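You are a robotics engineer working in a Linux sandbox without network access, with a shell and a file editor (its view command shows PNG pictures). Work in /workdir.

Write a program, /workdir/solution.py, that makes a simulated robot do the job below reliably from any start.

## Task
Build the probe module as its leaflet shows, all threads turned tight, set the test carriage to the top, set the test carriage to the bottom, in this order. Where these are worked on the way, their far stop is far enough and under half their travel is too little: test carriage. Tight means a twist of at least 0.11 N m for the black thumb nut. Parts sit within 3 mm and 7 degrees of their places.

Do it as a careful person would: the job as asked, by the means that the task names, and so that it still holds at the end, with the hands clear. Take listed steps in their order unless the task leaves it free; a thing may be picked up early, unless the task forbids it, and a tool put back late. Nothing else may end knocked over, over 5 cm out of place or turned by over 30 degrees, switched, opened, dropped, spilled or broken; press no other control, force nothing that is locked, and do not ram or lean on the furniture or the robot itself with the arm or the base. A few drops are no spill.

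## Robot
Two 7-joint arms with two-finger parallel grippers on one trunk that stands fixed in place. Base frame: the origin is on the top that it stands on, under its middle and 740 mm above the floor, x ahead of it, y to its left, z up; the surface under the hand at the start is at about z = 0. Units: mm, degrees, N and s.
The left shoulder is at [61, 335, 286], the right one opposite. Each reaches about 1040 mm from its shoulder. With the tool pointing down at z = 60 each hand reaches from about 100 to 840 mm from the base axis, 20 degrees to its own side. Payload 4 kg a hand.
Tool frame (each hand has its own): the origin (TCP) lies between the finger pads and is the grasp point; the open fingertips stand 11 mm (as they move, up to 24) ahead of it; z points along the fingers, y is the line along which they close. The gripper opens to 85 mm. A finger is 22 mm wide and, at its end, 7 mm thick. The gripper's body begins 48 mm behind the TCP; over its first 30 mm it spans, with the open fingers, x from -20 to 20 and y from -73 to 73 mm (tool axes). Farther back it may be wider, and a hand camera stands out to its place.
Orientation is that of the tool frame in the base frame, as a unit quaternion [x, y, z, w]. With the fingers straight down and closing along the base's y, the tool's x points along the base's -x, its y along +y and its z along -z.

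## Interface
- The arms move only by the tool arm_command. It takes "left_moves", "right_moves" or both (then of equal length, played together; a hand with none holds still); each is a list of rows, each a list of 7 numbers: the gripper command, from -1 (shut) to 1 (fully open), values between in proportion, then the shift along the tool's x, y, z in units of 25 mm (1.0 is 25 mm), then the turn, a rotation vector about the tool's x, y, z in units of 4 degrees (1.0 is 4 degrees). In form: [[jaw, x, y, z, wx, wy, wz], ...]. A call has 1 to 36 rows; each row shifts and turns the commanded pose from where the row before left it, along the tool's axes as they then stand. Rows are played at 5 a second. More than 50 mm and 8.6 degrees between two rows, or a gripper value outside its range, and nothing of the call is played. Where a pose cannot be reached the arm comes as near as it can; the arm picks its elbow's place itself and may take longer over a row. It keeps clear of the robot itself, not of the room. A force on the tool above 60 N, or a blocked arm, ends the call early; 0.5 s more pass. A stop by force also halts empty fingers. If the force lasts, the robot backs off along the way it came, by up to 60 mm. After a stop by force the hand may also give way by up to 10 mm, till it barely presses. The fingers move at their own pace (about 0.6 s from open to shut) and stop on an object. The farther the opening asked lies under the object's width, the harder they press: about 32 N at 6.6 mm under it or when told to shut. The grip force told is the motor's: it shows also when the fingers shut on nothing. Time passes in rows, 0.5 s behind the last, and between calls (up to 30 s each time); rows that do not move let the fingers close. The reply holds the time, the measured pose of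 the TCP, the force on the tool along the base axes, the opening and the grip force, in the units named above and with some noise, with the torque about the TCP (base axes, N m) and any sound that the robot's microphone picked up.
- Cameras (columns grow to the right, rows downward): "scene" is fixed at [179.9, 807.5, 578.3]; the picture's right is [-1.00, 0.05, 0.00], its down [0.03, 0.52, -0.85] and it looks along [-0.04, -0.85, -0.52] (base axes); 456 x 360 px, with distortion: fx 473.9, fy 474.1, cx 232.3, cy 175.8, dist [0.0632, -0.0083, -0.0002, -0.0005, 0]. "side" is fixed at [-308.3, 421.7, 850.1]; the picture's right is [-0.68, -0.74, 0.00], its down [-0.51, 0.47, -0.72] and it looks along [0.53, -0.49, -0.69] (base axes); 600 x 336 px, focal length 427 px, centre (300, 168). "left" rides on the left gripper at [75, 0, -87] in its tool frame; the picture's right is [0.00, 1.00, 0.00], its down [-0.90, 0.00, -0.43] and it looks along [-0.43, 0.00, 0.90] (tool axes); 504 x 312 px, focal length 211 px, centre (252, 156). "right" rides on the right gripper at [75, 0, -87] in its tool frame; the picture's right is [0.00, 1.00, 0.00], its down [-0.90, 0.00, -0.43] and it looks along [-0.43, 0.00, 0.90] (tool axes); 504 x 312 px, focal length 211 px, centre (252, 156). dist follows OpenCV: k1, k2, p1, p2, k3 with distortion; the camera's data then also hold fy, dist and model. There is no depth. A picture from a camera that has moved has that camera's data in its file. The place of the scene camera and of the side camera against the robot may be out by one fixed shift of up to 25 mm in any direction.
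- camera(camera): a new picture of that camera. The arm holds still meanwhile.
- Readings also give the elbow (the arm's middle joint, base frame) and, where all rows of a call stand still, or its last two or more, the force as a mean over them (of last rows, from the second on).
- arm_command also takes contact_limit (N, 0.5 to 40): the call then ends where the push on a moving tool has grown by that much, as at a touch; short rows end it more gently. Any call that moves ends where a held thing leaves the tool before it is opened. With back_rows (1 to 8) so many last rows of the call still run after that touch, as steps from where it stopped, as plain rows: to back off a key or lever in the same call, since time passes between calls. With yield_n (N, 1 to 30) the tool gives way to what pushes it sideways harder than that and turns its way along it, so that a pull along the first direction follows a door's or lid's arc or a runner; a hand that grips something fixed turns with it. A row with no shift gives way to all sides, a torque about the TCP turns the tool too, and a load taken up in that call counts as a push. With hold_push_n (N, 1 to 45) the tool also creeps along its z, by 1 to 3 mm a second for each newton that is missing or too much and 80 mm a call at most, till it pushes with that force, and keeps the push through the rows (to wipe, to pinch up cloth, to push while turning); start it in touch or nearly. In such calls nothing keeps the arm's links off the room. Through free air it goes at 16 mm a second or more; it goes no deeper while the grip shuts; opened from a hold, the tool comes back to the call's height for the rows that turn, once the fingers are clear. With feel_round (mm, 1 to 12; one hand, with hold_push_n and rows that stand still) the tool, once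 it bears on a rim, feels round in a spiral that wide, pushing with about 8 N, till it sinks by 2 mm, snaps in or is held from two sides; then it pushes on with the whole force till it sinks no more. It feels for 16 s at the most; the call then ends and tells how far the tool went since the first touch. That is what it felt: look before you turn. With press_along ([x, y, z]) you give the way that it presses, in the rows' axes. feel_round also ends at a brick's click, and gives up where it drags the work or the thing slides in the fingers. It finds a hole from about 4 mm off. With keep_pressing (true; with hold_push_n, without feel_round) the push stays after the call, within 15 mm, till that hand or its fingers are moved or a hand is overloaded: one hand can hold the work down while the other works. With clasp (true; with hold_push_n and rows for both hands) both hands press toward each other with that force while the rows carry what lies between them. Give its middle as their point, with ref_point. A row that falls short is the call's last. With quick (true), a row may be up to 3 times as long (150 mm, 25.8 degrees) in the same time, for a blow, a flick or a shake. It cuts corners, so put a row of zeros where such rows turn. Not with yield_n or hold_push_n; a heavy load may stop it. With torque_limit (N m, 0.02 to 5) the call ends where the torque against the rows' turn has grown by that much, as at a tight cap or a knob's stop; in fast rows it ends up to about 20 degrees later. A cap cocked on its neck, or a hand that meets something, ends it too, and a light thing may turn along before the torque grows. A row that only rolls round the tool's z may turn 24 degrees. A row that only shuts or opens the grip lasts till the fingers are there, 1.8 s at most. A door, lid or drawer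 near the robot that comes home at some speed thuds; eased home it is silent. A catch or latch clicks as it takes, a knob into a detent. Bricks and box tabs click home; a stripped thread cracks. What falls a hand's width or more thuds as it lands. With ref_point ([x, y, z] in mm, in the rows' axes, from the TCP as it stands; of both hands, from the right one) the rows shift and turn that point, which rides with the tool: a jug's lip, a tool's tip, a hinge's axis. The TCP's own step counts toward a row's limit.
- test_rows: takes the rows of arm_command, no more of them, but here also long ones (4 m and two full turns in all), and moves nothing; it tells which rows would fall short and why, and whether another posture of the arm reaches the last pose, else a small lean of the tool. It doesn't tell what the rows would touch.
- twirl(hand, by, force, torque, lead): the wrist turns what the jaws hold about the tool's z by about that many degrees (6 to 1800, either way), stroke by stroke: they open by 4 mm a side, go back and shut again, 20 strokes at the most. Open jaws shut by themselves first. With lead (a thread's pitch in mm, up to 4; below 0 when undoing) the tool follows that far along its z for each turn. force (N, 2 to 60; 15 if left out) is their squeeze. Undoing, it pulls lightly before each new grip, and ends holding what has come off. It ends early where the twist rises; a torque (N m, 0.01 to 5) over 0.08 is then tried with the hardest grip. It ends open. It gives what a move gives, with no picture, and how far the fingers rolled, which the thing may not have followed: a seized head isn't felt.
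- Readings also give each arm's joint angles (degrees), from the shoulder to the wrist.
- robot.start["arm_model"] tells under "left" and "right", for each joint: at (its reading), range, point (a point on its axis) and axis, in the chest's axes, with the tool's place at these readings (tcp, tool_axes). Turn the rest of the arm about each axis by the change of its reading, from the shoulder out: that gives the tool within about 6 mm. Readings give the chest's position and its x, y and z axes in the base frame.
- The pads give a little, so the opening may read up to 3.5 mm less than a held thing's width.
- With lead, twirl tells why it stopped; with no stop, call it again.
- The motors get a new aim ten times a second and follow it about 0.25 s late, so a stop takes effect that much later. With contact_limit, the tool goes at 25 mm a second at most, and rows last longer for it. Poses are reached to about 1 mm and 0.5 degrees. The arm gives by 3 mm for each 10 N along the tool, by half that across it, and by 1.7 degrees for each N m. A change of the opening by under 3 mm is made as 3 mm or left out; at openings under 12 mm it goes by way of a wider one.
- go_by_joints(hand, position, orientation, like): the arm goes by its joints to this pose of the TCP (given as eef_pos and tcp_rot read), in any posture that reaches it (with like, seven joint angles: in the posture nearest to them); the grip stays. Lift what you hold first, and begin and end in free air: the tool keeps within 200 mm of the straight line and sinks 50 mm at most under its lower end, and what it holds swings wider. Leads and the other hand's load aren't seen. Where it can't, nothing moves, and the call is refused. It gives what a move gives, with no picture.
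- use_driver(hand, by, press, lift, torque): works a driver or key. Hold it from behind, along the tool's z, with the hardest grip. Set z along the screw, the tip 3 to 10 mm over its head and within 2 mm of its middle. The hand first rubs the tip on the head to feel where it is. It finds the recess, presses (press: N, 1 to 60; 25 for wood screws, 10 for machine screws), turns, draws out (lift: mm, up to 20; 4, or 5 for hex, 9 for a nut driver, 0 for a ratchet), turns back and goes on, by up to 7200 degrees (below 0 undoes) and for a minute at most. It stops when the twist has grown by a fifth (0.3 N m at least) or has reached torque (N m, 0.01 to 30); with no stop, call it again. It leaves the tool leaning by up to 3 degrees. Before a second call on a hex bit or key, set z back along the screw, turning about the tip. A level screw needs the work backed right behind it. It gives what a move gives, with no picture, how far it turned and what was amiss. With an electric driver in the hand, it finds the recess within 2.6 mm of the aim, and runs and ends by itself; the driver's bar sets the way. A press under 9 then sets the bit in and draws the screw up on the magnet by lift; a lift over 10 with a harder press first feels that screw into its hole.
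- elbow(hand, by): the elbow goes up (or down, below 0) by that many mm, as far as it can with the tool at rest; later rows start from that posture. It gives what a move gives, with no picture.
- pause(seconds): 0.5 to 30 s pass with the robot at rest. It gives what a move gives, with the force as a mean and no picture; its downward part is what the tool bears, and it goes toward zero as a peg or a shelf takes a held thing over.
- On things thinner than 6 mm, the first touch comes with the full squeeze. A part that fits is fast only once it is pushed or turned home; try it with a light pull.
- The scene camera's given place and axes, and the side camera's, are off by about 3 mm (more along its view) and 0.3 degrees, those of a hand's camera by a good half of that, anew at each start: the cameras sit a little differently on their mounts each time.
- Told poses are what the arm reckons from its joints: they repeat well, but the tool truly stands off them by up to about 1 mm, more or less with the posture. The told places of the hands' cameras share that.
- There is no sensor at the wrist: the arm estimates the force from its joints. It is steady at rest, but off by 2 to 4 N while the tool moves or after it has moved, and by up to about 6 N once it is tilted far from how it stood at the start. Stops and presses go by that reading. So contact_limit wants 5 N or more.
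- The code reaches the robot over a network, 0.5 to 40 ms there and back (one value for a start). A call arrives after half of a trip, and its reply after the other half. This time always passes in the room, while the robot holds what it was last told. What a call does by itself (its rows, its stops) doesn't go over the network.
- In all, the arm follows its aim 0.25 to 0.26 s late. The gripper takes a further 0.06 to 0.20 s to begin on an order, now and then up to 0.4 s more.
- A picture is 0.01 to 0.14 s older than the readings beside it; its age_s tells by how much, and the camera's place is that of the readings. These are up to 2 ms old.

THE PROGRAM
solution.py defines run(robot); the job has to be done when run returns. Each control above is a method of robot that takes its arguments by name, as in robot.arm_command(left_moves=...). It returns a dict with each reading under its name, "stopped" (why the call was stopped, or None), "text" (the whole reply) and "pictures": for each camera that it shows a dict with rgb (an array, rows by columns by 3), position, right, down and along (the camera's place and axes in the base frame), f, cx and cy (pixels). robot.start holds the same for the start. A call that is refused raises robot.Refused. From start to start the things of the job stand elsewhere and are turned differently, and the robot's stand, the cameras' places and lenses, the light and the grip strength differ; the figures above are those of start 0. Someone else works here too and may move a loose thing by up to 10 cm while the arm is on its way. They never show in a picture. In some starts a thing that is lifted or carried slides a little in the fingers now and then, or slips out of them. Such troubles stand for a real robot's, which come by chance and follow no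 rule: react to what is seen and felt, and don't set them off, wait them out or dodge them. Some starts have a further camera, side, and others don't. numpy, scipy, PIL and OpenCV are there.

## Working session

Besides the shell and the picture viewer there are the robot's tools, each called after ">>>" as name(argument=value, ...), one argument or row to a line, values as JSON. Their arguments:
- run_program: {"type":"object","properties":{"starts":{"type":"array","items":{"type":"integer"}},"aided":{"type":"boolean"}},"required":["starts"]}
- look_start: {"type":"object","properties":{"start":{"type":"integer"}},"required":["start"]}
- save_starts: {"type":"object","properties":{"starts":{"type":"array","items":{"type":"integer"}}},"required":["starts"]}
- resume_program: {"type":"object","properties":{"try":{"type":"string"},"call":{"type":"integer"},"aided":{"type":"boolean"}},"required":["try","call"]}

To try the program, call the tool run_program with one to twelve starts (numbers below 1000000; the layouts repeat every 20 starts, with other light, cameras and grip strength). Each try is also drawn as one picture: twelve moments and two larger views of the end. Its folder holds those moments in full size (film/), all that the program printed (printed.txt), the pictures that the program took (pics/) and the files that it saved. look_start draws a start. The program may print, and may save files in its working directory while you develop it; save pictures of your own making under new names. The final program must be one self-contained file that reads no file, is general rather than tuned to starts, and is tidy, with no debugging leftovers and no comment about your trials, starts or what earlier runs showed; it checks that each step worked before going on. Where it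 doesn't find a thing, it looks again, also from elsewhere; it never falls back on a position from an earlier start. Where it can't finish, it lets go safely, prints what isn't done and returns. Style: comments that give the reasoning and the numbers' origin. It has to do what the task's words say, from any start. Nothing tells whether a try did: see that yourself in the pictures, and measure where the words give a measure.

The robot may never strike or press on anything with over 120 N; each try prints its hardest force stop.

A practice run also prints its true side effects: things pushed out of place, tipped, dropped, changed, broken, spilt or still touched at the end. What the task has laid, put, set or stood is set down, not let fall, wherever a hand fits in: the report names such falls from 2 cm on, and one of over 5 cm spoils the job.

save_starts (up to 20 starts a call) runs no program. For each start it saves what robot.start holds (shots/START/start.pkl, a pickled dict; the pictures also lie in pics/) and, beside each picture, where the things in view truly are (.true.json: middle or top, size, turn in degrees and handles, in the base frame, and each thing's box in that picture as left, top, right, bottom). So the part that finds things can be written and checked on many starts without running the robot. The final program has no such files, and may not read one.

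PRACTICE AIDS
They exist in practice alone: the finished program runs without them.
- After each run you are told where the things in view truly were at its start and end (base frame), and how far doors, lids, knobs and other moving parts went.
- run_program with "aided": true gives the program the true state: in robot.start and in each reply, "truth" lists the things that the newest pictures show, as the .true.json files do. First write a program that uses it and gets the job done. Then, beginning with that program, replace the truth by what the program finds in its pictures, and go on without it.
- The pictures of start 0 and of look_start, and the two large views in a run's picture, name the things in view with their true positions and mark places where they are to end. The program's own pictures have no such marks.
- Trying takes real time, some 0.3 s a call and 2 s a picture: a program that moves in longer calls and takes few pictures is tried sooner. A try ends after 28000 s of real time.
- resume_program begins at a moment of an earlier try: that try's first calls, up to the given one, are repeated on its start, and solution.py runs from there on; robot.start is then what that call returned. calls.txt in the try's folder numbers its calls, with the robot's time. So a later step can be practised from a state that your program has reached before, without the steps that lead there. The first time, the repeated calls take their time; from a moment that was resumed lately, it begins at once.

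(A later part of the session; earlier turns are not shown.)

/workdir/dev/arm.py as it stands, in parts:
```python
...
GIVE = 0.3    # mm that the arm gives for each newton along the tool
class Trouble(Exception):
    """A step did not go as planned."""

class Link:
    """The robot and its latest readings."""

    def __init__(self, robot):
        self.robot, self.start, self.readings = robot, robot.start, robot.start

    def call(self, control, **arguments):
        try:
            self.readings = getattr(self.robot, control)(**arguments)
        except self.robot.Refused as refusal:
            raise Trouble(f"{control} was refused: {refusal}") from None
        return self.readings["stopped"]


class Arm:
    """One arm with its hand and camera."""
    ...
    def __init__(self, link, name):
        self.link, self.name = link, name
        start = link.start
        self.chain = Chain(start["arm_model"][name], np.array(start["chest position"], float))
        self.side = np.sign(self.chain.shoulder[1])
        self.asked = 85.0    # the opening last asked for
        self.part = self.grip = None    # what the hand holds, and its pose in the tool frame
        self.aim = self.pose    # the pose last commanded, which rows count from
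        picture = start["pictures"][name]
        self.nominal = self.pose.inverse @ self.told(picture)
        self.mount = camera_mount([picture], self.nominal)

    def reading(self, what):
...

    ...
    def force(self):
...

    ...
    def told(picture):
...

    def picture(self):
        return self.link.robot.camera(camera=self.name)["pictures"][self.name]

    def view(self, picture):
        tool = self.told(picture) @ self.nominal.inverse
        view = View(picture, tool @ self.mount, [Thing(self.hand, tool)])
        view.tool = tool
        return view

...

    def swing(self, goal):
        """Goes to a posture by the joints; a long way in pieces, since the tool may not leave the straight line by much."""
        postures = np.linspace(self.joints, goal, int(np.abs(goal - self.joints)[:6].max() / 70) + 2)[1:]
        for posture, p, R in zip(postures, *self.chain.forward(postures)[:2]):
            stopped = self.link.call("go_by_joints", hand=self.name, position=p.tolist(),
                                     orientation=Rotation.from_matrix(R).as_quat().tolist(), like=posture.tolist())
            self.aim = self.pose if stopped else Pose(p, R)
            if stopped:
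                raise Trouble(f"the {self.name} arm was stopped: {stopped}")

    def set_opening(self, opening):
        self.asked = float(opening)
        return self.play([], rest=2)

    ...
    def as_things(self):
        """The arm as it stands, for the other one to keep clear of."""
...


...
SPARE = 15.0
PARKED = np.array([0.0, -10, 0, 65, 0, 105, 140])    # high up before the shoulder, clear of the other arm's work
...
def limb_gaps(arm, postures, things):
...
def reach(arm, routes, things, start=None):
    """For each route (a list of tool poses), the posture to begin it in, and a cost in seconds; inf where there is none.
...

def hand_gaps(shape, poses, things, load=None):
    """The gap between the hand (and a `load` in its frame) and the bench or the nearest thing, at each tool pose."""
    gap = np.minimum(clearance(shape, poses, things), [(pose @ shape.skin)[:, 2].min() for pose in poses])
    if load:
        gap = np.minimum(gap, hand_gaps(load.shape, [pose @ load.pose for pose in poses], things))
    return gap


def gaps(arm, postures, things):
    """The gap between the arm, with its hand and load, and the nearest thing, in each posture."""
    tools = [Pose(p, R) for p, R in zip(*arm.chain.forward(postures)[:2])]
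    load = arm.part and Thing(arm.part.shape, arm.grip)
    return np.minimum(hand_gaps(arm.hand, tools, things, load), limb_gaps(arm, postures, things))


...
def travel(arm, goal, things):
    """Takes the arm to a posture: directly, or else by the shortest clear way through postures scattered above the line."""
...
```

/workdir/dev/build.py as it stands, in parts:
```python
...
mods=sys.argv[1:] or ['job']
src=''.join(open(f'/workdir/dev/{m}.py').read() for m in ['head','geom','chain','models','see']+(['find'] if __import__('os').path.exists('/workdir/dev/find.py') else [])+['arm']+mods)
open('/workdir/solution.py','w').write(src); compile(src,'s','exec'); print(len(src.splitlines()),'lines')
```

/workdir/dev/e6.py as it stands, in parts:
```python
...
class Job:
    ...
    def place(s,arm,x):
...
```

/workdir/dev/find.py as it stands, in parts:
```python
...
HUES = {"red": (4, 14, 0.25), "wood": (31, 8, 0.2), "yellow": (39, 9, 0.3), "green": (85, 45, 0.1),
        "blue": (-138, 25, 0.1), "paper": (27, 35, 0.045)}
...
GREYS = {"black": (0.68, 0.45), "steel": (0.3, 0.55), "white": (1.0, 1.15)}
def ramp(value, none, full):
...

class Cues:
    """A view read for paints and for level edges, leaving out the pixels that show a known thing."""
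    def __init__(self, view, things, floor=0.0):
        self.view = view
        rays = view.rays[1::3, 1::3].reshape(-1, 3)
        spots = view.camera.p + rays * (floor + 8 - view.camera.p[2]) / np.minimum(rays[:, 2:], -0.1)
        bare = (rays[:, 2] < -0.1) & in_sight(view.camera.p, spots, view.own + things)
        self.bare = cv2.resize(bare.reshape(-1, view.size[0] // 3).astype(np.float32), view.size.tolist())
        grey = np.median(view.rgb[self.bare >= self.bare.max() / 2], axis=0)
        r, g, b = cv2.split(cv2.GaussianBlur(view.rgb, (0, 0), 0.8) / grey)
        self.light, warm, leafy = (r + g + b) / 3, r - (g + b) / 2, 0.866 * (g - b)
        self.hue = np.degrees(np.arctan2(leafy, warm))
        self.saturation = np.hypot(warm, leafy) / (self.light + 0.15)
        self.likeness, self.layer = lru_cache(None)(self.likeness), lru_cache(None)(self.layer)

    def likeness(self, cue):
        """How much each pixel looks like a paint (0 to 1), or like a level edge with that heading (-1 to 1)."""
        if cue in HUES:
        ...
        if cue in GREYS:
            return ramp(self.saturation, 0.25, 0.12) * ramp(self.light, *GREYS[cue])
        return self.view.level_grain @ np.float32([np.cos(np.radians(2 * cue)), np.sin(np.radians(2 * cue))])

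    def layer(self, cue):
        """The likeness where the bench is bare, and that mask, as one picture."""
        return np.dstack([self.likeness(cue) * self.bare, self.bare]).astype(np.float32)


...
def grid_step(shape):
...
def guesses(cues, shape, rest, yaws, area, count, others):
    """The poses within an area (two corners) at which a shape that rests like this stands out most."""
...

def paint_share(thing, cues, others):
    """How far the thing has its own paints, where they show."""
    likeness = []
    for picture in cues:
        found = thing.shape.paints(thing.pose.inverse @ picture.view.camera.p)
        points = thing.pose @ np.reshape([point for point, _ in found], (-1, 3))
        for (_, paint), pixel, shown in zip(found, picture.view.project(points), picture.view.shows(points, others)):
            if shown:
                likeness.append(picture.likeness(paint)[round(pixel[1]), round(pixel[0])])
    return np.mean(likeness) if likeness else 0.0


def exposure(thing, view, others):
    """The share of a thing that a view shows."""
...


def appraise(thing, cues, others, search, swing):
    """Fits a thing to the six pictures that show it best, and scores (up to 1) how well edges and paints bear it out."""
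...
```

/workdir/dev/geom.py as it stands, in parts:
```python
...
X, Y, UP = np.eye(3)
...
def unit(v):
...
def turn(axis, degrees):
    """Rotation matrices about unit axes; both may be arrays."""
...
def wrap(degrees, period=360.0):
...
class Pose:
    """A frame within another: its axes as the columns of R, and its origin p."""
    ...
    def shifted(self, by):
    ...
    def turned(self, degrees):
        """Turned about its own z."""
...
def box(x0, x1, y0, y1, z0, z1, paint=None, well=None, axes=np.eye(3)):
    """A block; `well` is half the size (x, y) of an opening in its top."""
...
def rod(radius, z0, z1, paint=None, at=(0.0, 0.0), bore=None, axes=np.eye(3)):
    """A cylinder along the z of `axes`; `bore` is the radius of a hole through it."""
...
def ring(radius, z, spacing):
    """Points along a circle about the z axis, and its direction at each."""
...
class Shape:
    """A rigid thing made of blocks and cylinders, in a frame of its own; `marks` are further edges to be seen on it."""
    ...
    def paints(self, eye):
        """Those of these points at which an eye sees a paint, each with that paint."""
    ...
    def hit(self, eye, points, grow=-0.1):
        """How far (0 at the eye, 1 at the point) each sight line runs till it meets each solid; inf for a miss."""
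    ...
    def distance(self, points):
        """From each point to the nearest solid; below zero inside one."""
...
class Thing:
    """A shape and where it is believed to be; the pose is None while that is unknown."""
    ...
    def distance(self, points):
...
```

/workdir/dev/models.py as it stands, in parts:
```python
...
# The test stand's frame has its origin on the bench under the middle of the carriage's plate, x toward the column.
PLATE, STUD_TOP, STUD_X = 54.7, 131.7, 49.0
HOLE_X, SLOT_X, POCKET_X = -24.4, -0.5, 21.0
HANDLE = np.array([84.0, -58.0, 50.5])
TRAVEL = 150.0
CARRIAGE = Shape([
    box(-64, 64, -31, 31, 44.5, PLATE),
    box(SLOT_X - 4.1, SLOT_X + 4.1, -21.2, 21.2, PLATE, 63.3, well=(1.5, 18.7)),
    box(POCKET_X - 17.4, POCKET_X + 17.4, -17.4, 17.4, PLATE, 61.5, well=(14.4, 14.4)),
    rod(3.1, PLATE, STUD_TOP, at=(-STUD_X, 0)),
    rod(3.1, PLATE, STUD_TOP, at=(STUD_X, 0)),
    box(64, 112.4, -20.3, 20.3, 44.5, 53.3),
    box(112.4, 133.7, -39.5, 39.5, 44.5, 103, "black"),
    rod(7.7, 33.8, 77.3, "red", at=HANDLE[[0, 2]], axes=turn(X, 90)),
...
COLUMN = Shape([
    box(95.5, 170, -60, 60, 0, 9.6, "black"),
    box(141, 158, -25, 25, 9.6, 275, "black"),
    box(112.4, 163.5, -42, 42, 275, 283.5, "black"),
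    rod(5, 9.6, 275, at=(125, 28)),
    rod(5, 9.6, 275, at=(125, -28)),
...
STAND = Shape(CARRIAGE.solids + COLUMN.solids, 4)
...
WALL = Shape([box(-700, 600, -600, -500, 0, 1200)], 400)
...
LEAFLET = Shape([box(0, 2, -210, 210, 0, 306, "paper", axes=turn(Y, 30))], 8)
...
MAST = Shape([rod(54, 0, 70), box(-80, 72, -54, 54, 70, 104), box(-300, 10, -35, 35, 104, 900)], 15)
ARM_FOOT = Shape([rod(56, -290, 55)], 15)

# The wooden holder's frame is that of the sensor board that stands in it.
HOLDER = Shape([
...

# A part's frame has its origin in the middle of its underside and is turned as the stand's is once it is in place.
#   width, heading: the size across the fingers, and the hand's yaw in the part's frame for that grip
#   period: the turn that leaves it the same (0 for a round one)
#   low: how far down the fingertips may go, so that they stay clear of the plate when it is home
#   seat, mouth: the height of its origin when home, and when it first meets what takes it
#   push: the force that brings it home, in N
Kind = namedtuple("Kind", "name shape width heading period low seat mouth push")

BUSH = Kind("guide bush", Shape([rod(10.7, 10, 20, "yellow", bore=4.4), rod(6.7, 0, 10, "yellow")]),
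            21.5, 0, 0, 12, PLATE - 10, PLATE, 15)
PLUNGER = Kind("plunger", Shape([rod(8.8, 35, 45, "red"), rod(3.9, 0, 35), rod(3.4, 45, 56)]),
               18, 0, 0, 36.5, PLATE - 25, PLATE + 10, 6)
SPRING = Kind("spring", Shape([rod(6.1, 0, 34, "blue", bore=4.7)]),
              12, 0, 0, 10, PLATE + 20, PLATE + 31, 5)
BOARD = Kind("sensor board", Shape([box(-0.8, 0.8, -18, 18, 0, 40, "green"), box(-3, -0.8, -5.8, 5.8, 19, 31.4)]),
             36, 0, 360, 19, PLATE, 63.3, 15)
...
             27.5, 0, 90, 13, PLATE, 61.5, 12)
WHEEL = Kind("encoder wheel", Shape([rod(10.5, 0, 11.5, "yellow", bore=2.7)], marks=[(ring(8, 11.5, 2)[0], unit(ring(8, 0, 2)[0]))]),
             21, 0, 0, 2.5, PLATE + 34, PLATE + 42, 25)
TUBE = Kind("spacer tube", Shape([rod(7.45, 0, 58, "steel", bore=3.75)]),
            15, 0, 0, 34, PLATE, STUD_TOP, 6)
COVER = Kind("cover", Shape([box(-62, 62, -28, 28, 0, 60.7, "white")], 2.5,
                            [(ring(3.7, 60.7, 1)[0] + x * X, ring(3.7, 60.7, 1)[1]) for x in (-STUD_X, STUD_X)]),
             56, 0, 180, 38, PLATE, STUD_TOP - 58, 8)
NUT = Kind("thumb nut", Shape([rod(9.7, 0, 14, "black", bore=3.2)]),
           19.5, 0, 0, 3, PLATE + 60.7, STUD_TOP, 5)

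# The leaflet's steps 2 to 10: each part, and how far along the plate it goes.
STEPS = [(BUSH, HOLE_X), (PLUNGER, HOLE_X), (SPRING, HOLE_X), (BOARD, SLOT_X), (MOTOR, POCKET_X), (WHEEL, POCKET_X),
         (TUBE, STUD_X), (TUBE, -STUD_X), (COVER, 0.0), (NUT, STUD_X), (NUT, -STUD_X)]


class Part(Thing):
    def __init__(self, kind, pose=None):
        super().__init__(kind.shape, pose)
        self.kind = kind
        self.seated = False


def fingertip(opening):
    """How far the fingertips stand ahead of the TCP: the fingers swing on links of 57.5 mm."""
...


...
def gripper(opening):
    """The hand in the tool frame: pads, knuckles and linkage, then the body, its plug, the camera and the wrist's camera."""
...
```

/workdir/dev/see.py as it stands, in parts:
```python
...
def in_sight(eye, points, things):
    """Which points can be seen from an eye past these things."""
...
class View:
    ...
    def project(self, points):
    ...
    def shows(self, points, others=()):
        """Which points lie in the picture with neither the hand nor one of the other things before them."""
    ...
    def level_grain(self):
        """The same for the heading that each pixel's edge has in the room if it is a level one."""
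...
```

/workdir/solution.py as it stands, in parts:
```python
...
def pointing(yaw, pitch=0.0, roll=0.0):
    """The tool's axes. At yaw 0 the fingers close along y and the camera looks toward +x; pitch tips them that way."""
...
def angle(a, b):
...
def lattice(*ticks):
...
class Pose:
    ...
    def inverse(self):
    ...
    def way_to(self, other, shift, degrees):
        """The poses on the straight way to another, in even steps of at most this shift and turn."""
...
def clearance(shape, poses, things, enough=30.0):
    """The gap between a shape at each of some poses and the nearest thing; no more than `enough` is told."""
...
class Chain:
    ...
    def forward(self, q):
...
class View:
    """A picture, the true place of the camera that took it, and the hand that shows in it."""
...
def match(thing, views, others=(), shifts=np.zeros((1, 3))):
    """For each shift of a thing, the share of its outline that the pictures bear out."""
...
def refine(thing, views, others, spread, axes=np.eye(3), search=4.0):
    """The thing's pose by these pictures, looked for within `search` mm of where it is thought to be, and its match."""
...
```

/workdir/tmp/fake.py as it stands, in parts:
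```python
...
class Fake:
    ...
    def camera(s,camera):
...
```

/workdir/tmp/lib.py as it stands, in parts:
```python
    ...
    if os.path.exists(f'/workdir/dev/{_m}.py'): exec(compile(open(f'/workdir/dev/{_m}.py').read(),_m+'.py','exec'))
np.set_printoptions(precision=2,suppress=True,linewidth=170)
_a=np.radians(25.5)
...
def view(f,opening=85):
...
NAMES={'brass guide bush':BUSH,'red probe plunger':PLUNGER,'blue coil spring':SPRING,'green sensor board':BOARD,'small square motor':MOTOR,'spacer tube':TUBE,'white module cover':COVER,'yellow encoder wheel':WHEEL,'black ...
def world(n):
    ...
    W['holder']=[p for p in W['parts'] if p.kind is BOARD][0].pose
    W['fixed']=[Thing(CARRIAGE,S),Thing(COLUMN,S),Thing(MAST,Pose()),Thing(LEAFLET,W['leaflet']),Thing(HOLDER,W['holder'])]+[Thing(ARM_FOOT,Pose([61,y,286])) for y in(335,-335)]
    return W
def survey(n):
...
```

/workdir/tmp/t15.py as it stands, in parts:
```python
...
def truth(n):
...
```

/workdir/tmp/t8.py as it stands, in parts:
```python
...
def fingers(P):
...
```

```bash
cd /workdir; python - <<'E'
s=open('dev/models.py').read()
s=s.replace("54.7, 131.7, 49.0","55.0, 132.0, 49.0")
a=s.index("# A part's frame has"); b=s.index("def fingertip(")
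s=s[:a]+'''# A part's frame has its origin in the middle of its underside and is turned as the stand's is once it is in place.
# The fingers close along its y axis, on the first solid of its shape.
#   period: the turn that leaves it the same (0 for a round one)
#   rests: the other ways it can lie on the bench, as degrees by which it is tipped about its y axis
#   low: how far down the fingertips may go, so that they stay clear of the plate when it is home
#   seat, mouth: the height of its origin when home, and when it first meets what takes it
#   push: the force that brings it home, in N
Kind = namedtuple("Kind", "name shape period rests low seat mouth push", defaults=[(), 0, 0, 0, 0])

BUSH = Kind("guide bush", Shape([rod(10.8, 10, 20, "yellow", bore=4.4), rod(6.7, 0, 10, "yellow")]),
            0, (90, 180), 12, PLATE - 10, PLATE, 15)
PLUNGER = Kind("plunger", Shape([rod(8.8, 34.3, 44.3, "red"), rod(3.9, 0, 34.3), rod(3.4, 44.3, 56)]),
               0, (84,), 36, PLATE - 24.3, PLATE + 10, 6)
SPRING = Kind("spring", Shape([rod(6.1, 0, 34, "blue", bore=4.7)]),
              0, (90,), 10, PLATE + 20, PLATE + 32, 5)
BOARD = Kind("sensor board", Shape([box(-0.8, 0.8, -18, 18, 0, 40, "green"), box(-3, -0.8, -5.8, 5.8, 19, 31.4, "black")]),
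             360, (90, -90), 19, PLATE, 63.3, 15)
MOTOR = Kind("motor", Shape([box(-13.4, 13.4, -13.4, 13.4, 5.5, 24, "black"), box(-13.6, 13.6, -13.6, 13.6, 24, 30, "steel"),
                             box(-13.6, 13.6, -13.6, 13.6, 0, 5.5), rod(2.5, 30, 42)]),
             90, (90,), 13, PLATE, 61.5, 12)
SLOTS = (ring(8, 11.5, 2)[0], unit(ring(8, 0, 2)[0]))    # they run outward all round the wheel's top
WHEEL = Kind("encoder wheel", Shape([rod(10.5, 0, 11.5, "yellow", bore=2.7)], marks=[SLOTS]),
             0, (90, 180), 2.5, PLATE + 33, PLATE + 42, 28)
TUBE = Kind("spacer tube", Shape([rod(7.45, 0, 58, "steel", bore=3.75)]),
            0, (90,), 34, PLATE, STUD_TOP, 6)
COVER = Kind("cover", Shape([box(-62, 62, -28, 28, 0, 60.7, "white")], 2.5,
                            [(ring(3.7, 60.7, 1)[0] + x * X, ring(3.7, 60.7, 1)[1]) for x in (-STUD_X, STUD_X)]),
             180, (), 38, PLATE, STUD_TOP - 58, 8)
# A nut slides 10 mm down its stud before the thread takes; turning then brings it onto the cover.
NUT = Kind("thumb nut", Shape([rod(9.7, 0, 14, "black", bore=3.2)]),
           0, (90,), 3, STUD_TOP - 10, STUD_TOP, 5)
NUT_TIGHT, THREAD_PITCH = PLATE + 60.7, 1.0

# The wooden holder's frame is that of the sensor board that stands in it.
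HOLDER = Kind("holder", Shape([
    box(-7.7, 7.7, -25, 25, 0, 14, "wood", well=(2.4, 19.9)),
    box(-60, -7.7, -18, 18, 0, 5.3, "wood"),
    box(-96, -60, -18, 18, 0, 24, "wood"),
], 2.5, marks=[(ring(4.9, 24, 1.5)[0] - 78 * X, ring(4.9, 24, 1.5)[1])]), 360)

# Whatever else stands about, such as the small modules of the kit next door.
STRANGER = Kind("other thing", Shape([rod(14, 0, 28, "odd")], 3), 0)

# The leaflet's steps 2 to 10: each part, and how far along the plate it goes.
STEPS = [(BUSH, HOLE_X), (PLUNGER, HOLE_X), (SPRING, HOLE_X), (BOARD, SLOT_X), (MOTOR, POCKET_X), (WHEEL, POCKET_X),
         (TUBE, STUD_X), (TUBE, -STUD_X), (COVER, 0.0), (NUT, STUD_X), (NUT, -STUD_X)]


def width(kind):
    return 2 * kind.shape.solids[0].half[1]


def resting(kind, tipped=0):
    """The pose of a part that rests on the bench at the origin, tipped by so many degrees."""
    pose = Pose(R=turn(Y, float(tipped)))
    middle = pose @ kind.shape.middle
    return pose.shifted([-middle[0] * bool(tipped), 0, -(pose @ kind.shape.skin)[:, 2].min()])


class Part(Thing):
    """A part, or a sighting of one with its score."""

    def __init__(self, kind, pose, score=0.0):
        super().__init__(kind.shape, pose)
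        self.kind, self.score = kind, score

    def overlaps(self, other):
        return min(self.distance(other.middle), other.distance(self.middle)) < 3


'''+s[b:]
a=s.index("# The wooden holder's frame"); b=s.index("# A part's frame has")
s=s[:a]+s[b:]
s=s.replace("44.5, PLATE)","45, PLATE)").replace("44.5, 53.3","45, 54").replace('44.5, 103','45, 103')
s=s.replace("HANDLE = np.array([84.0, -58.0, 50.5])","HANDLE = np.array([84.0, -58.0, 51.0])")
open('dev/models.py','w').write(s)

s=open('dev/find.py').read()
s=s.replace('''        self.likeness, self.layer = lru_cache(None)(self.likeness), lru_cache(None)(self.layer)
''','''        self.layers = {}
''')
s=s.replace('''        return np.dstack([self.likeness(cue) * self.bare, self.bare]).astype(np.float32)
''','''        if cue not in self.layers:
            self.layers[cue] = np.dstack([self.likeness(cue) * self.bare, self.bare]).astype(np.float32)
        return self.layers[cue]
''')
s=s.replace('''        return self.view.level_grain @''','''        if cue == "odd":
            return np.maximum(ramp(self.saturation, 0.1, 0.2), ramp(np.abs(self.light - 1), 0.15, 0.3))
        return self.view.level_grain @''')
a=s.index('def paint_share('); b=s.index('def exposure(')
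s=s[:a]+'''def paint_share(thing, cues, others):
    """How far the thing has its own paints, where they show."""
    likeness = []
    for picture in cues:
        found = thing.shape.paints(thing.pose.inverse @ picture.view.camera.p)
        for paint in {paint for _, paint in found}:
            points = thing.pose @ [point for point, its in found if its == paint]
            columns, rows = picture.view.project(points[picture.view.shows(points, others)]).round().astype(int).T
            likeness += picture.likeness(paint, (rows, columns)).tolist()
    return np.mean(likeness) if likeness else 0.0


'''+s[b:]
a=s.index('    def likeness('); b=s.index('    def layer(')
s=s[:a]+'''    def likeness(self, cue, where=...):
        """How much each pixel looks like a paint (0 to 1), or like a level edge with that heading (-1 to 1)."""
        light, saturation = self.light[where], self.saturation[where]
        if cue in HUES:
            hue, leeway, least = HUES[cue]
            return ramp(np.abs(wrap(self.hue[where] - hue)), 1.5 * leeway, leeway / 2) * ramp(saturation, 0.6 * least, 1.3 * least)
        if cue in GREYS:
            return ramp(saturation, 0.25, 0.12) * ramp(light, *GREYS[cue])
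        if cue == "odd":
            return np.maximum(ramp(saturation, 0.1, 0.2), ramp(np.abs(light - 1), 0.15, 0.3))
        return self.view.level_grain[where] @ np.float32([np.cos(np.radians(2 * cue)), np.sin(np.radians(2 * cue))])

'''+s[b:]
s+='''

def square(middle, half):
    return np.asarray(middle)[:2] + [[-half], [half]]


def support(point, things):
    """The height of the low thing, if any, that a part stands on at this point: the holder or the column's foot."""
    above, below = np.array([*point[:2], 30.0]), np.array([[*point[:2], 0.0]])
    share = min(thing.shape.hit(thing.pose.inverse @ above, thing.pose.inverse @ below).min() for thing in things)
    return 30 * max(0.0, 1 - share)


# Scores: a hint is worth a closer look; a part that is seen plainly from nearby scores more than SURE.
HINT, LIKELY, SURE = 0.17, 0.32, 0.42
REACHED = np.array([[-30.0, -480.0], [680.0, 480.0]])    # the part of the bench that the hands reach


class Bench:
    """What is known to be on the bench."""

    def __init__(self, robot_things):
        self.fixed = list(robot_things)
        self.stand = self.carriage = None
        self.seated = []
        self.sightings = []

    def find_stand(self, views):
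        """Finds the test stand and the leaflets; tells whether the stand was found."""
        def best(shape, yaws, area, others):
            cues = [Cues(view, others) for view in views]
            found = [Thing(shape, pose) for pose in guesses(cues, shape, Pose(), yaws, area, 3, others)]
            found = [(appraise(thing, cues, others, 30, 12), thing) for thing in found]
            note('big',[(round(float(s),2),t.pose.p.round().tolist(),round(t.pose.yaw,1)) for s,t in found])  #dbg
            found = [(score, thing) for score, thing in found if all(other.distance(thing.middle) > 20 for other in others if other.shape is shape)]
            score, thing = max(found, key=lambda pair: pair[0], default=(0, None))
            return thing if score > LIKELY else None

        stand = best(STAND, np.arange(0, 360.0, 15), REACHED, self.fixed)
        if stand:
            self.stand = Pose(stand.pose.p * [1, 1, 0], turn(UP, stand.pose.yaw))
            self.carriage = Thing(CARRIAGE, self.stand)
            self.fixed += [Thing(COLUMN, self.stand), Thing(WALL, self.stand)]
            # Leaflets face the robot, and stand partly out of its reach.
            while leaflet := best(LEAFLET, np.arange(-45, 46.0, 15), REACHED * [1.1, 1.55], self.steady):
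                self.fixed.append(leaflet)
        return bool(stand)

    @property
    def steady(self):
        return self.fixed + [self.carriage] + self.seated

    @property
    def raised(self):
        return self.carriage.pose.p[2]

    def move_carriage(self, pose):
        change = pose @ self.carriage.pose.inverse
        for thing in [self.carriage] + self.seated:
            thing.pose = change @ thing.pose

    def wanted(self, kind):
        """How many of a kind are yet to be built in."""
        return sum(step[0] is kind for step in STEPS) - sum(part.kind is kind for part in self.seated) + (kind is HOLDER)

    @property
    def loose(self):
        """The sightings that are believed, best first: none where a better one is, and spare ones only where likely."""
        chosen, ranked = [], sorted(self.sightings, key=lambda part: -part.score)
        for spare in (False, True):
            for part in ranked:
                needed = sum(other.kind is part.kind for other in chosen) < self.wanted(part.kind)
                if (needed or spare and (part.score > LIKELY or part.kind is STRANGER)) and not any(map(part.overlaps, chosen)):
                    chosen.append(part)
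        return chosen

    def things(self, *but):
        return [thing for thing in self.steady + self.loose if thing not in but]

    def best(self, kind):
        return next((part for part in self.loose if part.kind is kind), None)

    def update(self, views, area, sought=None):
        """Reads some views for what stands within an area, in place of what was thought to stand where they show."""
        others, before = self.steady, self.loose

        def in_view(part):
            screens = others + [other for other in before if not other.overlaps(part)]
            within = (area[0] < part.middle[:2]).all() and (part.middle[:2] < area[1]).all()
            return within and max(exposure(part, view, screens) for view in views) > 0.45

        stale = [part for part in self.sightings if in_view(part)]
        self.sightings = [part for part in self.sightings if part not in stale]
        # The large things go first, since they hide the small ones.
        for kinds in ([HOLDER, COVER], [BUSH, PLUNGER, SPRING, BOARD, MOTOR, WHEEL, TUBE, NUT, STRANGER]):
            cues = [Cues(view, others) for view in views]
            for kind in [kind for kind in kinds if self.wanted(kind) or kind is STRANGER]:
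                self.weigh([Part(kind, part.pose) for part in stale if part.kind is kind], cues, others)
                for tipped in (0, *kind.rests):
                    likely = sum(part.kind is kind and part.score > LIKELY for part in self.sightings)
                    if not tipped or kind is sought or likely < self.wanted(kind):
                        self.weigh(self.proposals(kind, tipped, cues, area, others), cues, others)
            others = others + [part for part in self.loose if part.kind in kinds and part.score > LIKELY]

    def proposals(self, kind, tipped, cues, area, others):
        if kind is BOARD and not tipped:
            # On edge it shows too little to be searched for, and stands only in its holder.
            return [Part(kind, holder.pose.turned(yaw)) for holder in others if holder.shape is HOLDER.shape for yaw in (0.0, 180.0)]
        yaws = np.arange(0, 360 if tipped % 180 else kind.period or 1, 15.0)
        count = (40 if kind is STRANGER else 8) if len(cues) > 2 else (8 if kind is STRANGER else 3)
        poses = guesses(cues, kind.shape, resting(kind, tipped), yaws, area, count, others)
        return [Part(kind, pose.shifted(support(pose @ kind.shape.middle, others) * UP)) for pose in poses]

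    def weigh(self, parts, cues, others):
        """Keeps those of these proposed parts that the pictures bear out."""
        for part in parts:
            if part.kind is STRANGER:
                part.score = HINT * paint_share(part, cues, others) / 0.65
            else:
                turns = part.kind.period or 20 < part.pose.tilt < 160
                part.score = appraise(part, cues, others, 2 * grid_step(part.shape), 12 if turns else 0)
            plain = any(exposure(part, picture.view, others) > 0.7 and np.linalg.norm(picture.view.camera.p - part.middle) < 280
                        for picture in cues)
            if part.score>.25 and part.kind is not STRANGER and len(cues)<3: note('     seen',part.kind.name,part.middle.round(1),round(part.pose.tilt),round(part.pose.yaw),round(part.score,2),plain)  #dbg
            if part.score > (SURE if plain and part.kind is not STRANGER else HINT):
                rivals = [other for other in self.sightings if other.kind is part.kind and other.overlaps(part)]
                if all(part.score > other.score for other in rivals):
                    self.sightings = [other for other in self.sightings if other not in rivals] + [part]
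'''
open('dev/find.py','w').write(s)
s=open('tmp/lib.py').read()
s=s.replace("Thing(HOLDER,W","Thing(HOLDER.shape,W").replace("np.set_printoptions","def note(*a): pass\nnp.set_printoptions",1)
open('tmp/lib.py','w').write(s)
E
cd tmp; export OMP_NUM_THREADS=1 OPENBLAS_NUM_THREADS=1; cat > t26.py <<'E'
from lib import *
import resource
cv2.setNumThreads(1)
for n in map(int,sys.argv[1:]):
    W=world(n); V=survey(n); T=truth(n); t0=time.time()
    B=Bench(W['fixed'][2:3]+W['fixed'][5:]); B.find_stand(V); t1=time.time(); B.update(V,REACHED); pickle.dump([(p.kind.name,p.pose.p,p.pose.R,p.score) for p in B.sightings],open(f'sight{n}.pkl','wb'))
    L=B.loose; out=[]; cnt={}
    for p in L:
        if p.kind is STRANGER: continue
        cnt[p.kind.name]=cnt.get(p.kind.name,0)+1
        d=[np.linalg.norm((p.middle-x['centre'])[:2]) for x in T]; i=int(np.argmin(d)); ok=(NAMES.get(T[i]['name']) is p.kind or p.kind is HOLDER) and d[i]<5
        spare=cnt[p.kind.name]>B.wanted(p.kind)
        if not ok or spare or p.pose.tilt>3 or p.score<.36 or (p.kind is BOARD and abs(wrap(p.pose.yaw-W['holder'].yaw))>5): out.append(f"{'' if ok else 'FALSE '}{'spare ' if spare else ''}{p.kind.name} {p.middle.round().astype(int).tolist()} t{p.pose.tilt:.0f} {p.score:.2f}")
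    miss=[k.name for k in NAMES.values() if cnt.get(k.name,0)<B.wanted(k)]
    print(n,(B.stand.p-W['S'].p).round(1),len(B.fixed),'strangers',sum(p.kind is STRANGER for p in L),'MISS',miss,out,round(t1-t0),round(time.time()-t1),'s',resource.getrusage(0).ru_maxrss//1000,flush=True)
E
python t26.py 0 1 2 3 4 5 6 7 8 9 > o1 & python t26.py 10 11 12 13 14 15 16 17 18 19 > o2; wait; cat o1 o2
```

```text
0 [ 0.3  0.5 -0. ] 7 strangers 24 MISS [] ['sensor board [383, 229, 19] t0 0.60', 'spare holder [341, 212, 12] t0 0.53'] 10 25 s 470
1 [ 0.6  0.9 -0. ] 7 strangers 26 MISS [] ['sensor board [443, 290, 19] t0 0.56', 'plunger [419, 224, 8] t85 0.36', 'spare holder [403, 269, 11] t0 0.48', 'FALSE spare thumb nut [529, 372, 7] t0 0.46', 'FALSE spare thumb nut [267, 410, 7] t0 0.37'] 9 40 s 486
2 [-1.1 -0.1 -0. ] 7 strangers 32 MISS [] ['spare holder [183, 215, 11] t0 0.44', 'FALSE spare spacer tube [166, 472, 29] t0 0.33'] 11 27 s 488
3 [-0.3  0.3 -0. ] 7 strangers 28 MISS [] ['FALSE sensor board [394, 471, 2] t90 0.37', 'holder [319, 78, 11] t0 0.33', 'spare holder [319, 78, 11] t0 0.33'] 11 67 s 506
4 [-0.6  0.5  0. ] 7 strangers 22 MISS [] ['FALSE holder [325, 238, 12] t0 0.51', 'sensor board [370, 227, 20] t0 0.35', 'FALSE spare holder [325, 238, 12] t0 0.51'] 10 25 s 506
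5 [-0.1 -0.5  0. ] 7 strangers 27 MISS [] ['FALSE holder [140, 125, 13] t0 0.49', 'FALSE encoder wheel [284, 355, 11] t89 0.47', 'sensor board [182, 134, 20] t0 0.33', 'FALSE spare holder [140, 125, 13] t0 0.49', 'FALSE spare encoder wheel [648, 285, 10] t95 0.45', 'FALSE spare encoder wheel [615, 285, 10] t94 0.40'] 10 40 s 506
6 [-0.6  0.4  0. ] 7 strangers 30 MISS [] ['sensor board [305, 86, 21] t0 0.49', 'spare holder [260, 85, 13] t0 0.50'] 10 25 s 506
7 [0.1 0.2 0. ] 7 strangers 28 MISS [] ['sensor board [390, 156, 21] t0 0.41', 'spare holder [345, 156, 13] t0 0.52', 'FALSE spare thumb nut [266, 409, 7] t0 0.35'] 11 28 s 506
8 [-0.   0.4 -0. ] 7 strangers 27 MISS [] ['sensor board [383, 120, 20] t0 0.32', 'spare holder [338, 116, 11] t0 0.48'] 11 29 s 506
9 [-0.7 -0.  -0. ] 7 strangers 25 MISS [] ['sensor board [346, 176, 20] t0 0.37', 'spare holder [301, 174, 11] t0 0.50'] 11 27 s 506
10 [ 0.8 -0.1  0. ] 7 strangers 21 MISS [] ['sensor board [397, 180, 21] t0 0.36', 'spare holder [353, 185, 12] t0 0.51', 'FALSE spare thumb nut [267, 408, 6] t0 0.33'] 10 26 s 471
11 [ 0.  -0.5 -0. ] 7 strangers 26 MISS [] ['sensor board [329, 261, 20] t0 0.42', 'spare holder [283, 265, 12] t0 0.49'] 10 27 s 482
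12 [ 0.2  0.7 -0. ] 7 strangers 22 MISS [] ['FALSE thumb nut [334, 32, 7] t0 0.37', 'sensor board [332, 229, 16] t0 0.35', 'spare holder [292, 247, 8] t0 0.46', 'FALSE spare guide bush [335, 356, 11] t0 0.33'] 11 26 s 487
13 [ 0.7  0.6 -0. ] 7 strangers 34 MISS [] ['sensor board [243, 73, 19] t0 0.37', 'spare holder [199, 59, 11] t0 0.49'] 11 29 s 487
14 [ 0.3  1.4 -0. ] 7 strangers 23 MISS [] ['spacer tube [436, -59, 28] t0 0.36', 'sensor board [315, 167, 19] t0 0.33', 'spare holder [270, 175, 10] t0 0.50'] 10 29 s 487
15 [-0.3  0.  -0. ] 7 strangers 29 MISS [] ['sensor board [317, 177, 18] t0 0.36', 'spare holder [280, 199, 11] t0 0.47', 'FALSE spare spacer tube [262, 463, 29] t0 0.39', 'FALSE spare guide bush [335, 307, 10] t0 0.37'] 11 26 s 487
16 [-0.1  0.3 -0. ] 7 strangers 27 MISS [] ['sensor board [445, 235, 19] t0 0.53', 'spare holder [401, 223, 11] t0 0.47'] 13 28 s 487
17 [ 0.2 -0.8 -0. ] 7 strangers 22 MISS ['encoder wheel'] ['sensor board [280, 207, 19] t0 0.32', 'plunger [241, 217, 33] t0 0.32', 'spare holder [241, 226, 12] t0 0.38'] 10 78 s 496
18 [ 0.8 -0.7  0. ] 7 strangers 25 MISS [] ['sensor board [462, 194, 20] t0 0.39', 'spare holder [416, 196, 12] t0 0.47'] 10 28 s 496
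19 [-0.1  0.7  0. ] 7 strangers 28 MISS [] ['spare holder [358, 278, 13] t0 0.38'] 10 28 s 496
```

```bash
cd /workdir; python - <<'E'
s=open('dev/models.py').read()
s=s.replace("return min(self.distance(other.middle), other.distance(self.middle)) < 3","""apart = np.linalg.norm(self.middle - other.middle)
        return apart < 10 or apart < 70 and min(self.distance(other.middle), other.distance(self.middle)) < 3""")
open('dev/models.py','w').write(s)
s=open('dev/find.py').read()
a=s.index("    @property\n    def loose"); b=s.index("    def things(")
s=s[:a]+'''    @property
    def loose(self):
        """The sightings that are believed, best first: none where a better one is, and spare ones only where likely."""
        chosen, ranked = [], sorted(self.sightings, key=lambda part: -part.score)
        for spare in (False, True):
            for part in ranked:
                needed = part.kind is STRANGER or sum(other.kind is part.kind for other in chosen) < self.wanted(part.kind)
                if (needed or spare and part.score > LIKELY) and not any(map(part.overlaps, chosen)):
                    chosen.append(part)
        return chosen

'''+s[b:]
a=s.index("    def weigh(")
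s=s[:a]+'''    def weigh(self, parts, cues, others):
        """Keeps those of these proposed parts that the pictures bear out."""
        for part in parts:
            plain = any(np.linalg.norm(picture.view.camera.p - part.middle) < 290 and exposure(part, picture.view, others) > 0.7
                        for picture in cues)
            if part.kind is STRANGER:
                # It just loses to any part that may be in its place.
                part.score = SURE if plain else HINT
                keep = paint_share(part, cues, others) > 0.65
            else:
                lying = 20 < part.pose.tilt < 160
                part.score = appraise(part, cues, others, 2 * grid_step(part.shape), 12 if lying or part.kind.period else 0)
                part.score *= 0.8 if lying else 1    # lying, a round part is much like any small block
                keep = part.score > (SURE if plain else HINT)
                if part.score>.25 and len(cues)<3: note('     seen',part.kind.name,part.middle.round(1),round(part.pose.tilt),round(part.pose.yaw),round(part.score,2),plain)  #dbg
            rivals = [other for other in self.sightings if other.kind is part.kind and other.overlaps(part)]
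            if keep and all(part.score > other.score for other in rivals):
                self.sightings = [other for other in self.sightings if other not in rivals] + [part]
'''
open('dev/find.py','w').write(s)

s=open('dev/arm.py').read()
a=s.index("    def view(self, picture):"); b=s.index("    def swing(")
s=s[:a]+'''    @property
    def load(self):
        """What the hand holds, in the tool frame."""
        return self.part and Thing(self.part.shape, self.grip)

    def look(self):
        picture = self.link.robot.camera(camera=self.name)["pictures"][self.name]
        tool = self.told(picture) @ self.nominal.inverse
        view = View(picture, tool @ self.mount, [Thing(self.hand, tool)])
        view.tool = tool
        return view

    def play(self, poses, rest=1, **options):
        """One row to each pose, then rows that stand still, so that the readings after them are settled."""
        jaw, rows = self.asked / 42.5 - 1, []
        for pose in poses:
            step = self.aim.inverse @ pose
            twist = Rotation.from_matrix(step.R).as_rotvec(degrees=True)
            rows.append([jaw, *(step.p / 25).round(6).tolist(), *(twist / 4).round(6).tolist()])
            self.aim = pose
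        rows += [[jaw, 0, 0, 0, 0, 0, 0]] * rest
        for first in range(0, len(rows), 36):
            stopped = self.call("arm_command", **{f"{self.name}_moves": rows[first:first + 36]}, **options)
            if stopped:
                return stopped
        return None

    def call(self, control, **arguments):
        stopped = self.link.call(control, **arguments)
        if stopped or control == "twirl":
            self.aim = self.pose
        if stopped and self.part and "left the tool" in stopped:
            raise Dropped(f"the {self.part.kind.name} slipped out of the fingers")
        return stopped

    def slide(self, *stations, pace=FAST):
        """Goes straight from station to station through free air."""
        for _ in range(2):
            poses = [self.aim]
            for station in stations:
                poses += poses[-1].way_to(station, *pace)
            stopped = self.play(poses[1:])
            if stopped:
                raise Trouble(f"the {self.name} arm was stopped: {stopped}")
            if np.linalg.norm(self.pose.p - self.aim.p) < 2:
                return
            # After a push, the pose that rows count from is not exactly known; in free air it is the measured one.
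            note('   resync',(self.pose.p-self.aim.p).round(1))  #dbg
            self.aim, stations = self.pose, stations[-1:]
        if np.linalg.norm(self.pose.p - stations[-1].p) > 5:
            raise Trouble(f"the {self.name} arm fell short")

    def feel_to(self, *legs, limit=8):
        """Goes along legs (a pose, and mm a row to there) till it touches something; tells whether it did."""
        poses = [self.aim]
        for station, step in legs:
            poses += poses[-1].way_to(station, step, 8)
        return bool(self.play(poses[1:], contact_limit=limit))

    def press(self, force, rows=5, **options):
        """Pushes straight down with this force."""
        if self.pose.tilt < 178:
            options["press_along"] = (-UP @ self.aim.R).tolist()
        self.play([], rest=rows, hold_push_n=force, **options)
        self.aim = self.pose.shifted(-GIVE * max(self.force[2], 0) * UP)

    def ease(self):
        """Takes the push off again, so that the hand does not plunge when it opens."""
        if self.force[2] > 9:
            self.press(4)
        self.play([self.pose])

'''+s[b:]
s=s.replace('''    def picture(self):
        return self.link.robot.camera(camera=self.name)["pictures"][self.name]

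''','')
s=s.replace('''class Link:''','''class Dropped(Trouble):
    """The hand has lost what it held."""


class Link:''')
a=s.index("    def swing("); b=s.index("    def set_opening(")
s=s[:a]+'''    def swing(self, goal):
        """Goes to a posture by the joints; a long way in pieces, since the tool may not leave the straight line by much."""
        postures = np.linspace(self.joints, goal, int(np.abs(goal - self.joints)[:6].max() / 70) + 2)[1:]
        for posture, p, R in zip(postures, *self.chain.forward(postures)[:2]):
            stopped = self.call("go_by_joints", hand=self.name, position=p.tolist(),
                                orientation=Rotation.from_matrix(R).as_quat().tolist(), like=posture.tolist())
            if stopped:
                raise Trouble(f"the {self.name} arm was stopped: {stopped}")
            self.aim = Pose(p, R)

'''+s[b:]
s=s.replace('''def hand_gaps(shape, poses, things, load=None):
    """The gap between the hand (and a `load` in its frame) and the bench or the nearest thing, at each tool pose."""
    gap = np.minimum(clearance(shape, poses, things), [(pose @ shape.skin)[:, 2].min() for pose in poses])
    if load:
        gap = np.minimum(gap, hand_gaps(load.shape, [pose @ load.pose for pose in poses], things))
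    return gap
''','''def hand_gaps(shape, poses, things, load=None, floor=0.0):
    """The gap between the hand (and a `load` in its frame) and the floor or the nearest thing, at each tool pose."""
    gap = np.minimum(clearance(shape, poses, things), [(pose @ shape.skin)[:, 2].min() - floor for pose in poses])
    if load:
        gap = np.minimum(gap, hand_gaps(load.shape, [pose @ load.pose for pose in poses], things, floor=floor))
    return gap
''')
s=s.replace('''    load = arm.part and Thing(arm.part.shape, arm.grip)
    return np.minimum(hand_gaps(arm.hand, tools, things, load), limb_gaps(arm, postures, things))''','''    # Loose things are up to 61 mm high and may have been moved anywhere, so the hand travels above them all.
    return np.minimum(hand_gaps(arm.hand, tools, things, arm.load, floor=52), limb_gaps(arm, postures, things))''')
s+='''

# A way of doing something: its cost in seconds, the tool poses that it passes, and the opening of the fingers meanwhile.
Option = namedtuple("Option", "cost route opening")
Plan = namedtuple("Plan", "cost route opening arm posture")
TIGHT = 0.8    # the least gap that the hand may be planned to pass with


def along(route):
    return route[:1] + [pose for a, b in zip(route, route[1:]) for pose in a.way_to(b, 15, 10)]


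def cheapest(options, arms, things, further=lambda arm, option: 0.0):
    """The cheapest option that one of the arms can follow with its hand clear, or None; `further` tells further costs."""
    best = None
    options = sorted(options, key=lambda option: option.cost)
    for first in range(0, len(options), 48):
        # Any move costs 2 s or more, so dearer options than that cannot win any more.
        batch = [option for option in options[first:first + 48] if (not best or option.cost + 2 < best.cost)
                 and hand_gaps(gripper(option.opening), option.route[-1:], things)[0] > TIGHT]
        plans = []
        for arm in arms if batch else ():
            postures, costs = reach(arm, [option.route for option in batch], things)
            plans += [Plan(option.cost + cost + 3 * (not arm.busy), option.route, option.opening, arm, posture)
                      for option, posture, cost in zip(batch, postures, costs) if np.isfinite(cost)]
        for plan in sorted(plans, key=lambda plan: plan.cost):
            if best and plan.cost >= best.cost:
                break
            poses = along(plan.route)
            gap = hand_gaps(gripper(plan.opening), poses, things)
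            if gap.min() > TIGHT and gap[0] > 8:
                cost = plan.cost + max(0, 7 - clearance(gripper(plan.opening), poses, things).min()) + further(plan.arm, plan)
                if cost < (best.cost if best else np.inf):
                    best = plan._replace(cost=cost)
    return best
'''
s=s.replace("        self.aim = self.pose    # the pose last","        self.busy = False    # whether it is out over the bench\n        self.aim = self.pose    # the pose last")
open('dev/arm.py','w').write(s)
E
cat > dev/build.py <<'E'
import sys,re
args=sys.argv[1:]; final='final' in args; mods=[a for a in args if a!='final'] or ['job']
src=''.join(open(f'/workdir/dev/{m}.py').read() for m in ['head']+([] if final else ['dbg'])+['geom','chain','models','see','find','arm']+mods)
if final: src=''.join(l for l in src.splitlines(True) if not l.rstrip().endswith('#dbg'))
open('/workdir/solution.py','w').write(src); compile(src,'s','exec'); print(len(src.splitlines()),'lines')
E
cat > dev/dbg.py <<'E'
import time as _time
np.set_printoptions(precision=2,suppress=True,linewidth=200)
class DBG: link=None; truth=[]; t0=_time.process_time(); calls=0
def note(*a):
    with open('log.txt','a') as f: print(f"[{DBG.link.readings['time'] if DBG.link else 0:6.1f} {_time.process_time()-DBG.t0:4.0f} #{DBG.calls}]",*a,file=f)
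def true(word,near=None):
    T=[t for t in DBG.truth if word.split()[-1] in t['name'] and t.get('centre') is not None]
    if near is not None: T=sorted(T,key=lambda t:np.linalg.norm(np.subtract(t['centre'],near)))[:1]
    return [(t['centre'],t.get('tilt'),t.get('yaw'),t.get('now')) for t in T]
def brief(r): return ' | '.join(l for l in r['text'].splitlines() if not l.startswith(('left_','right_','chest','time','left joint','right joint')))[:260]
class Spy:
    def __init__(s,robot): s.robot=robot; s.start=robot.start; s.Refused=robot.Refused
    def __getattr__(s,name):
        def f(**k):
            try: r=getattr(s.robot,name)(**k)
            except s.Refused as e: note('  REFUSED',name,e); raise
            DBG.calls+=1
            if name=='camera': T=r.get('truth',[]); DBG.truth=T['things'] if isinstance(T,dict) else T
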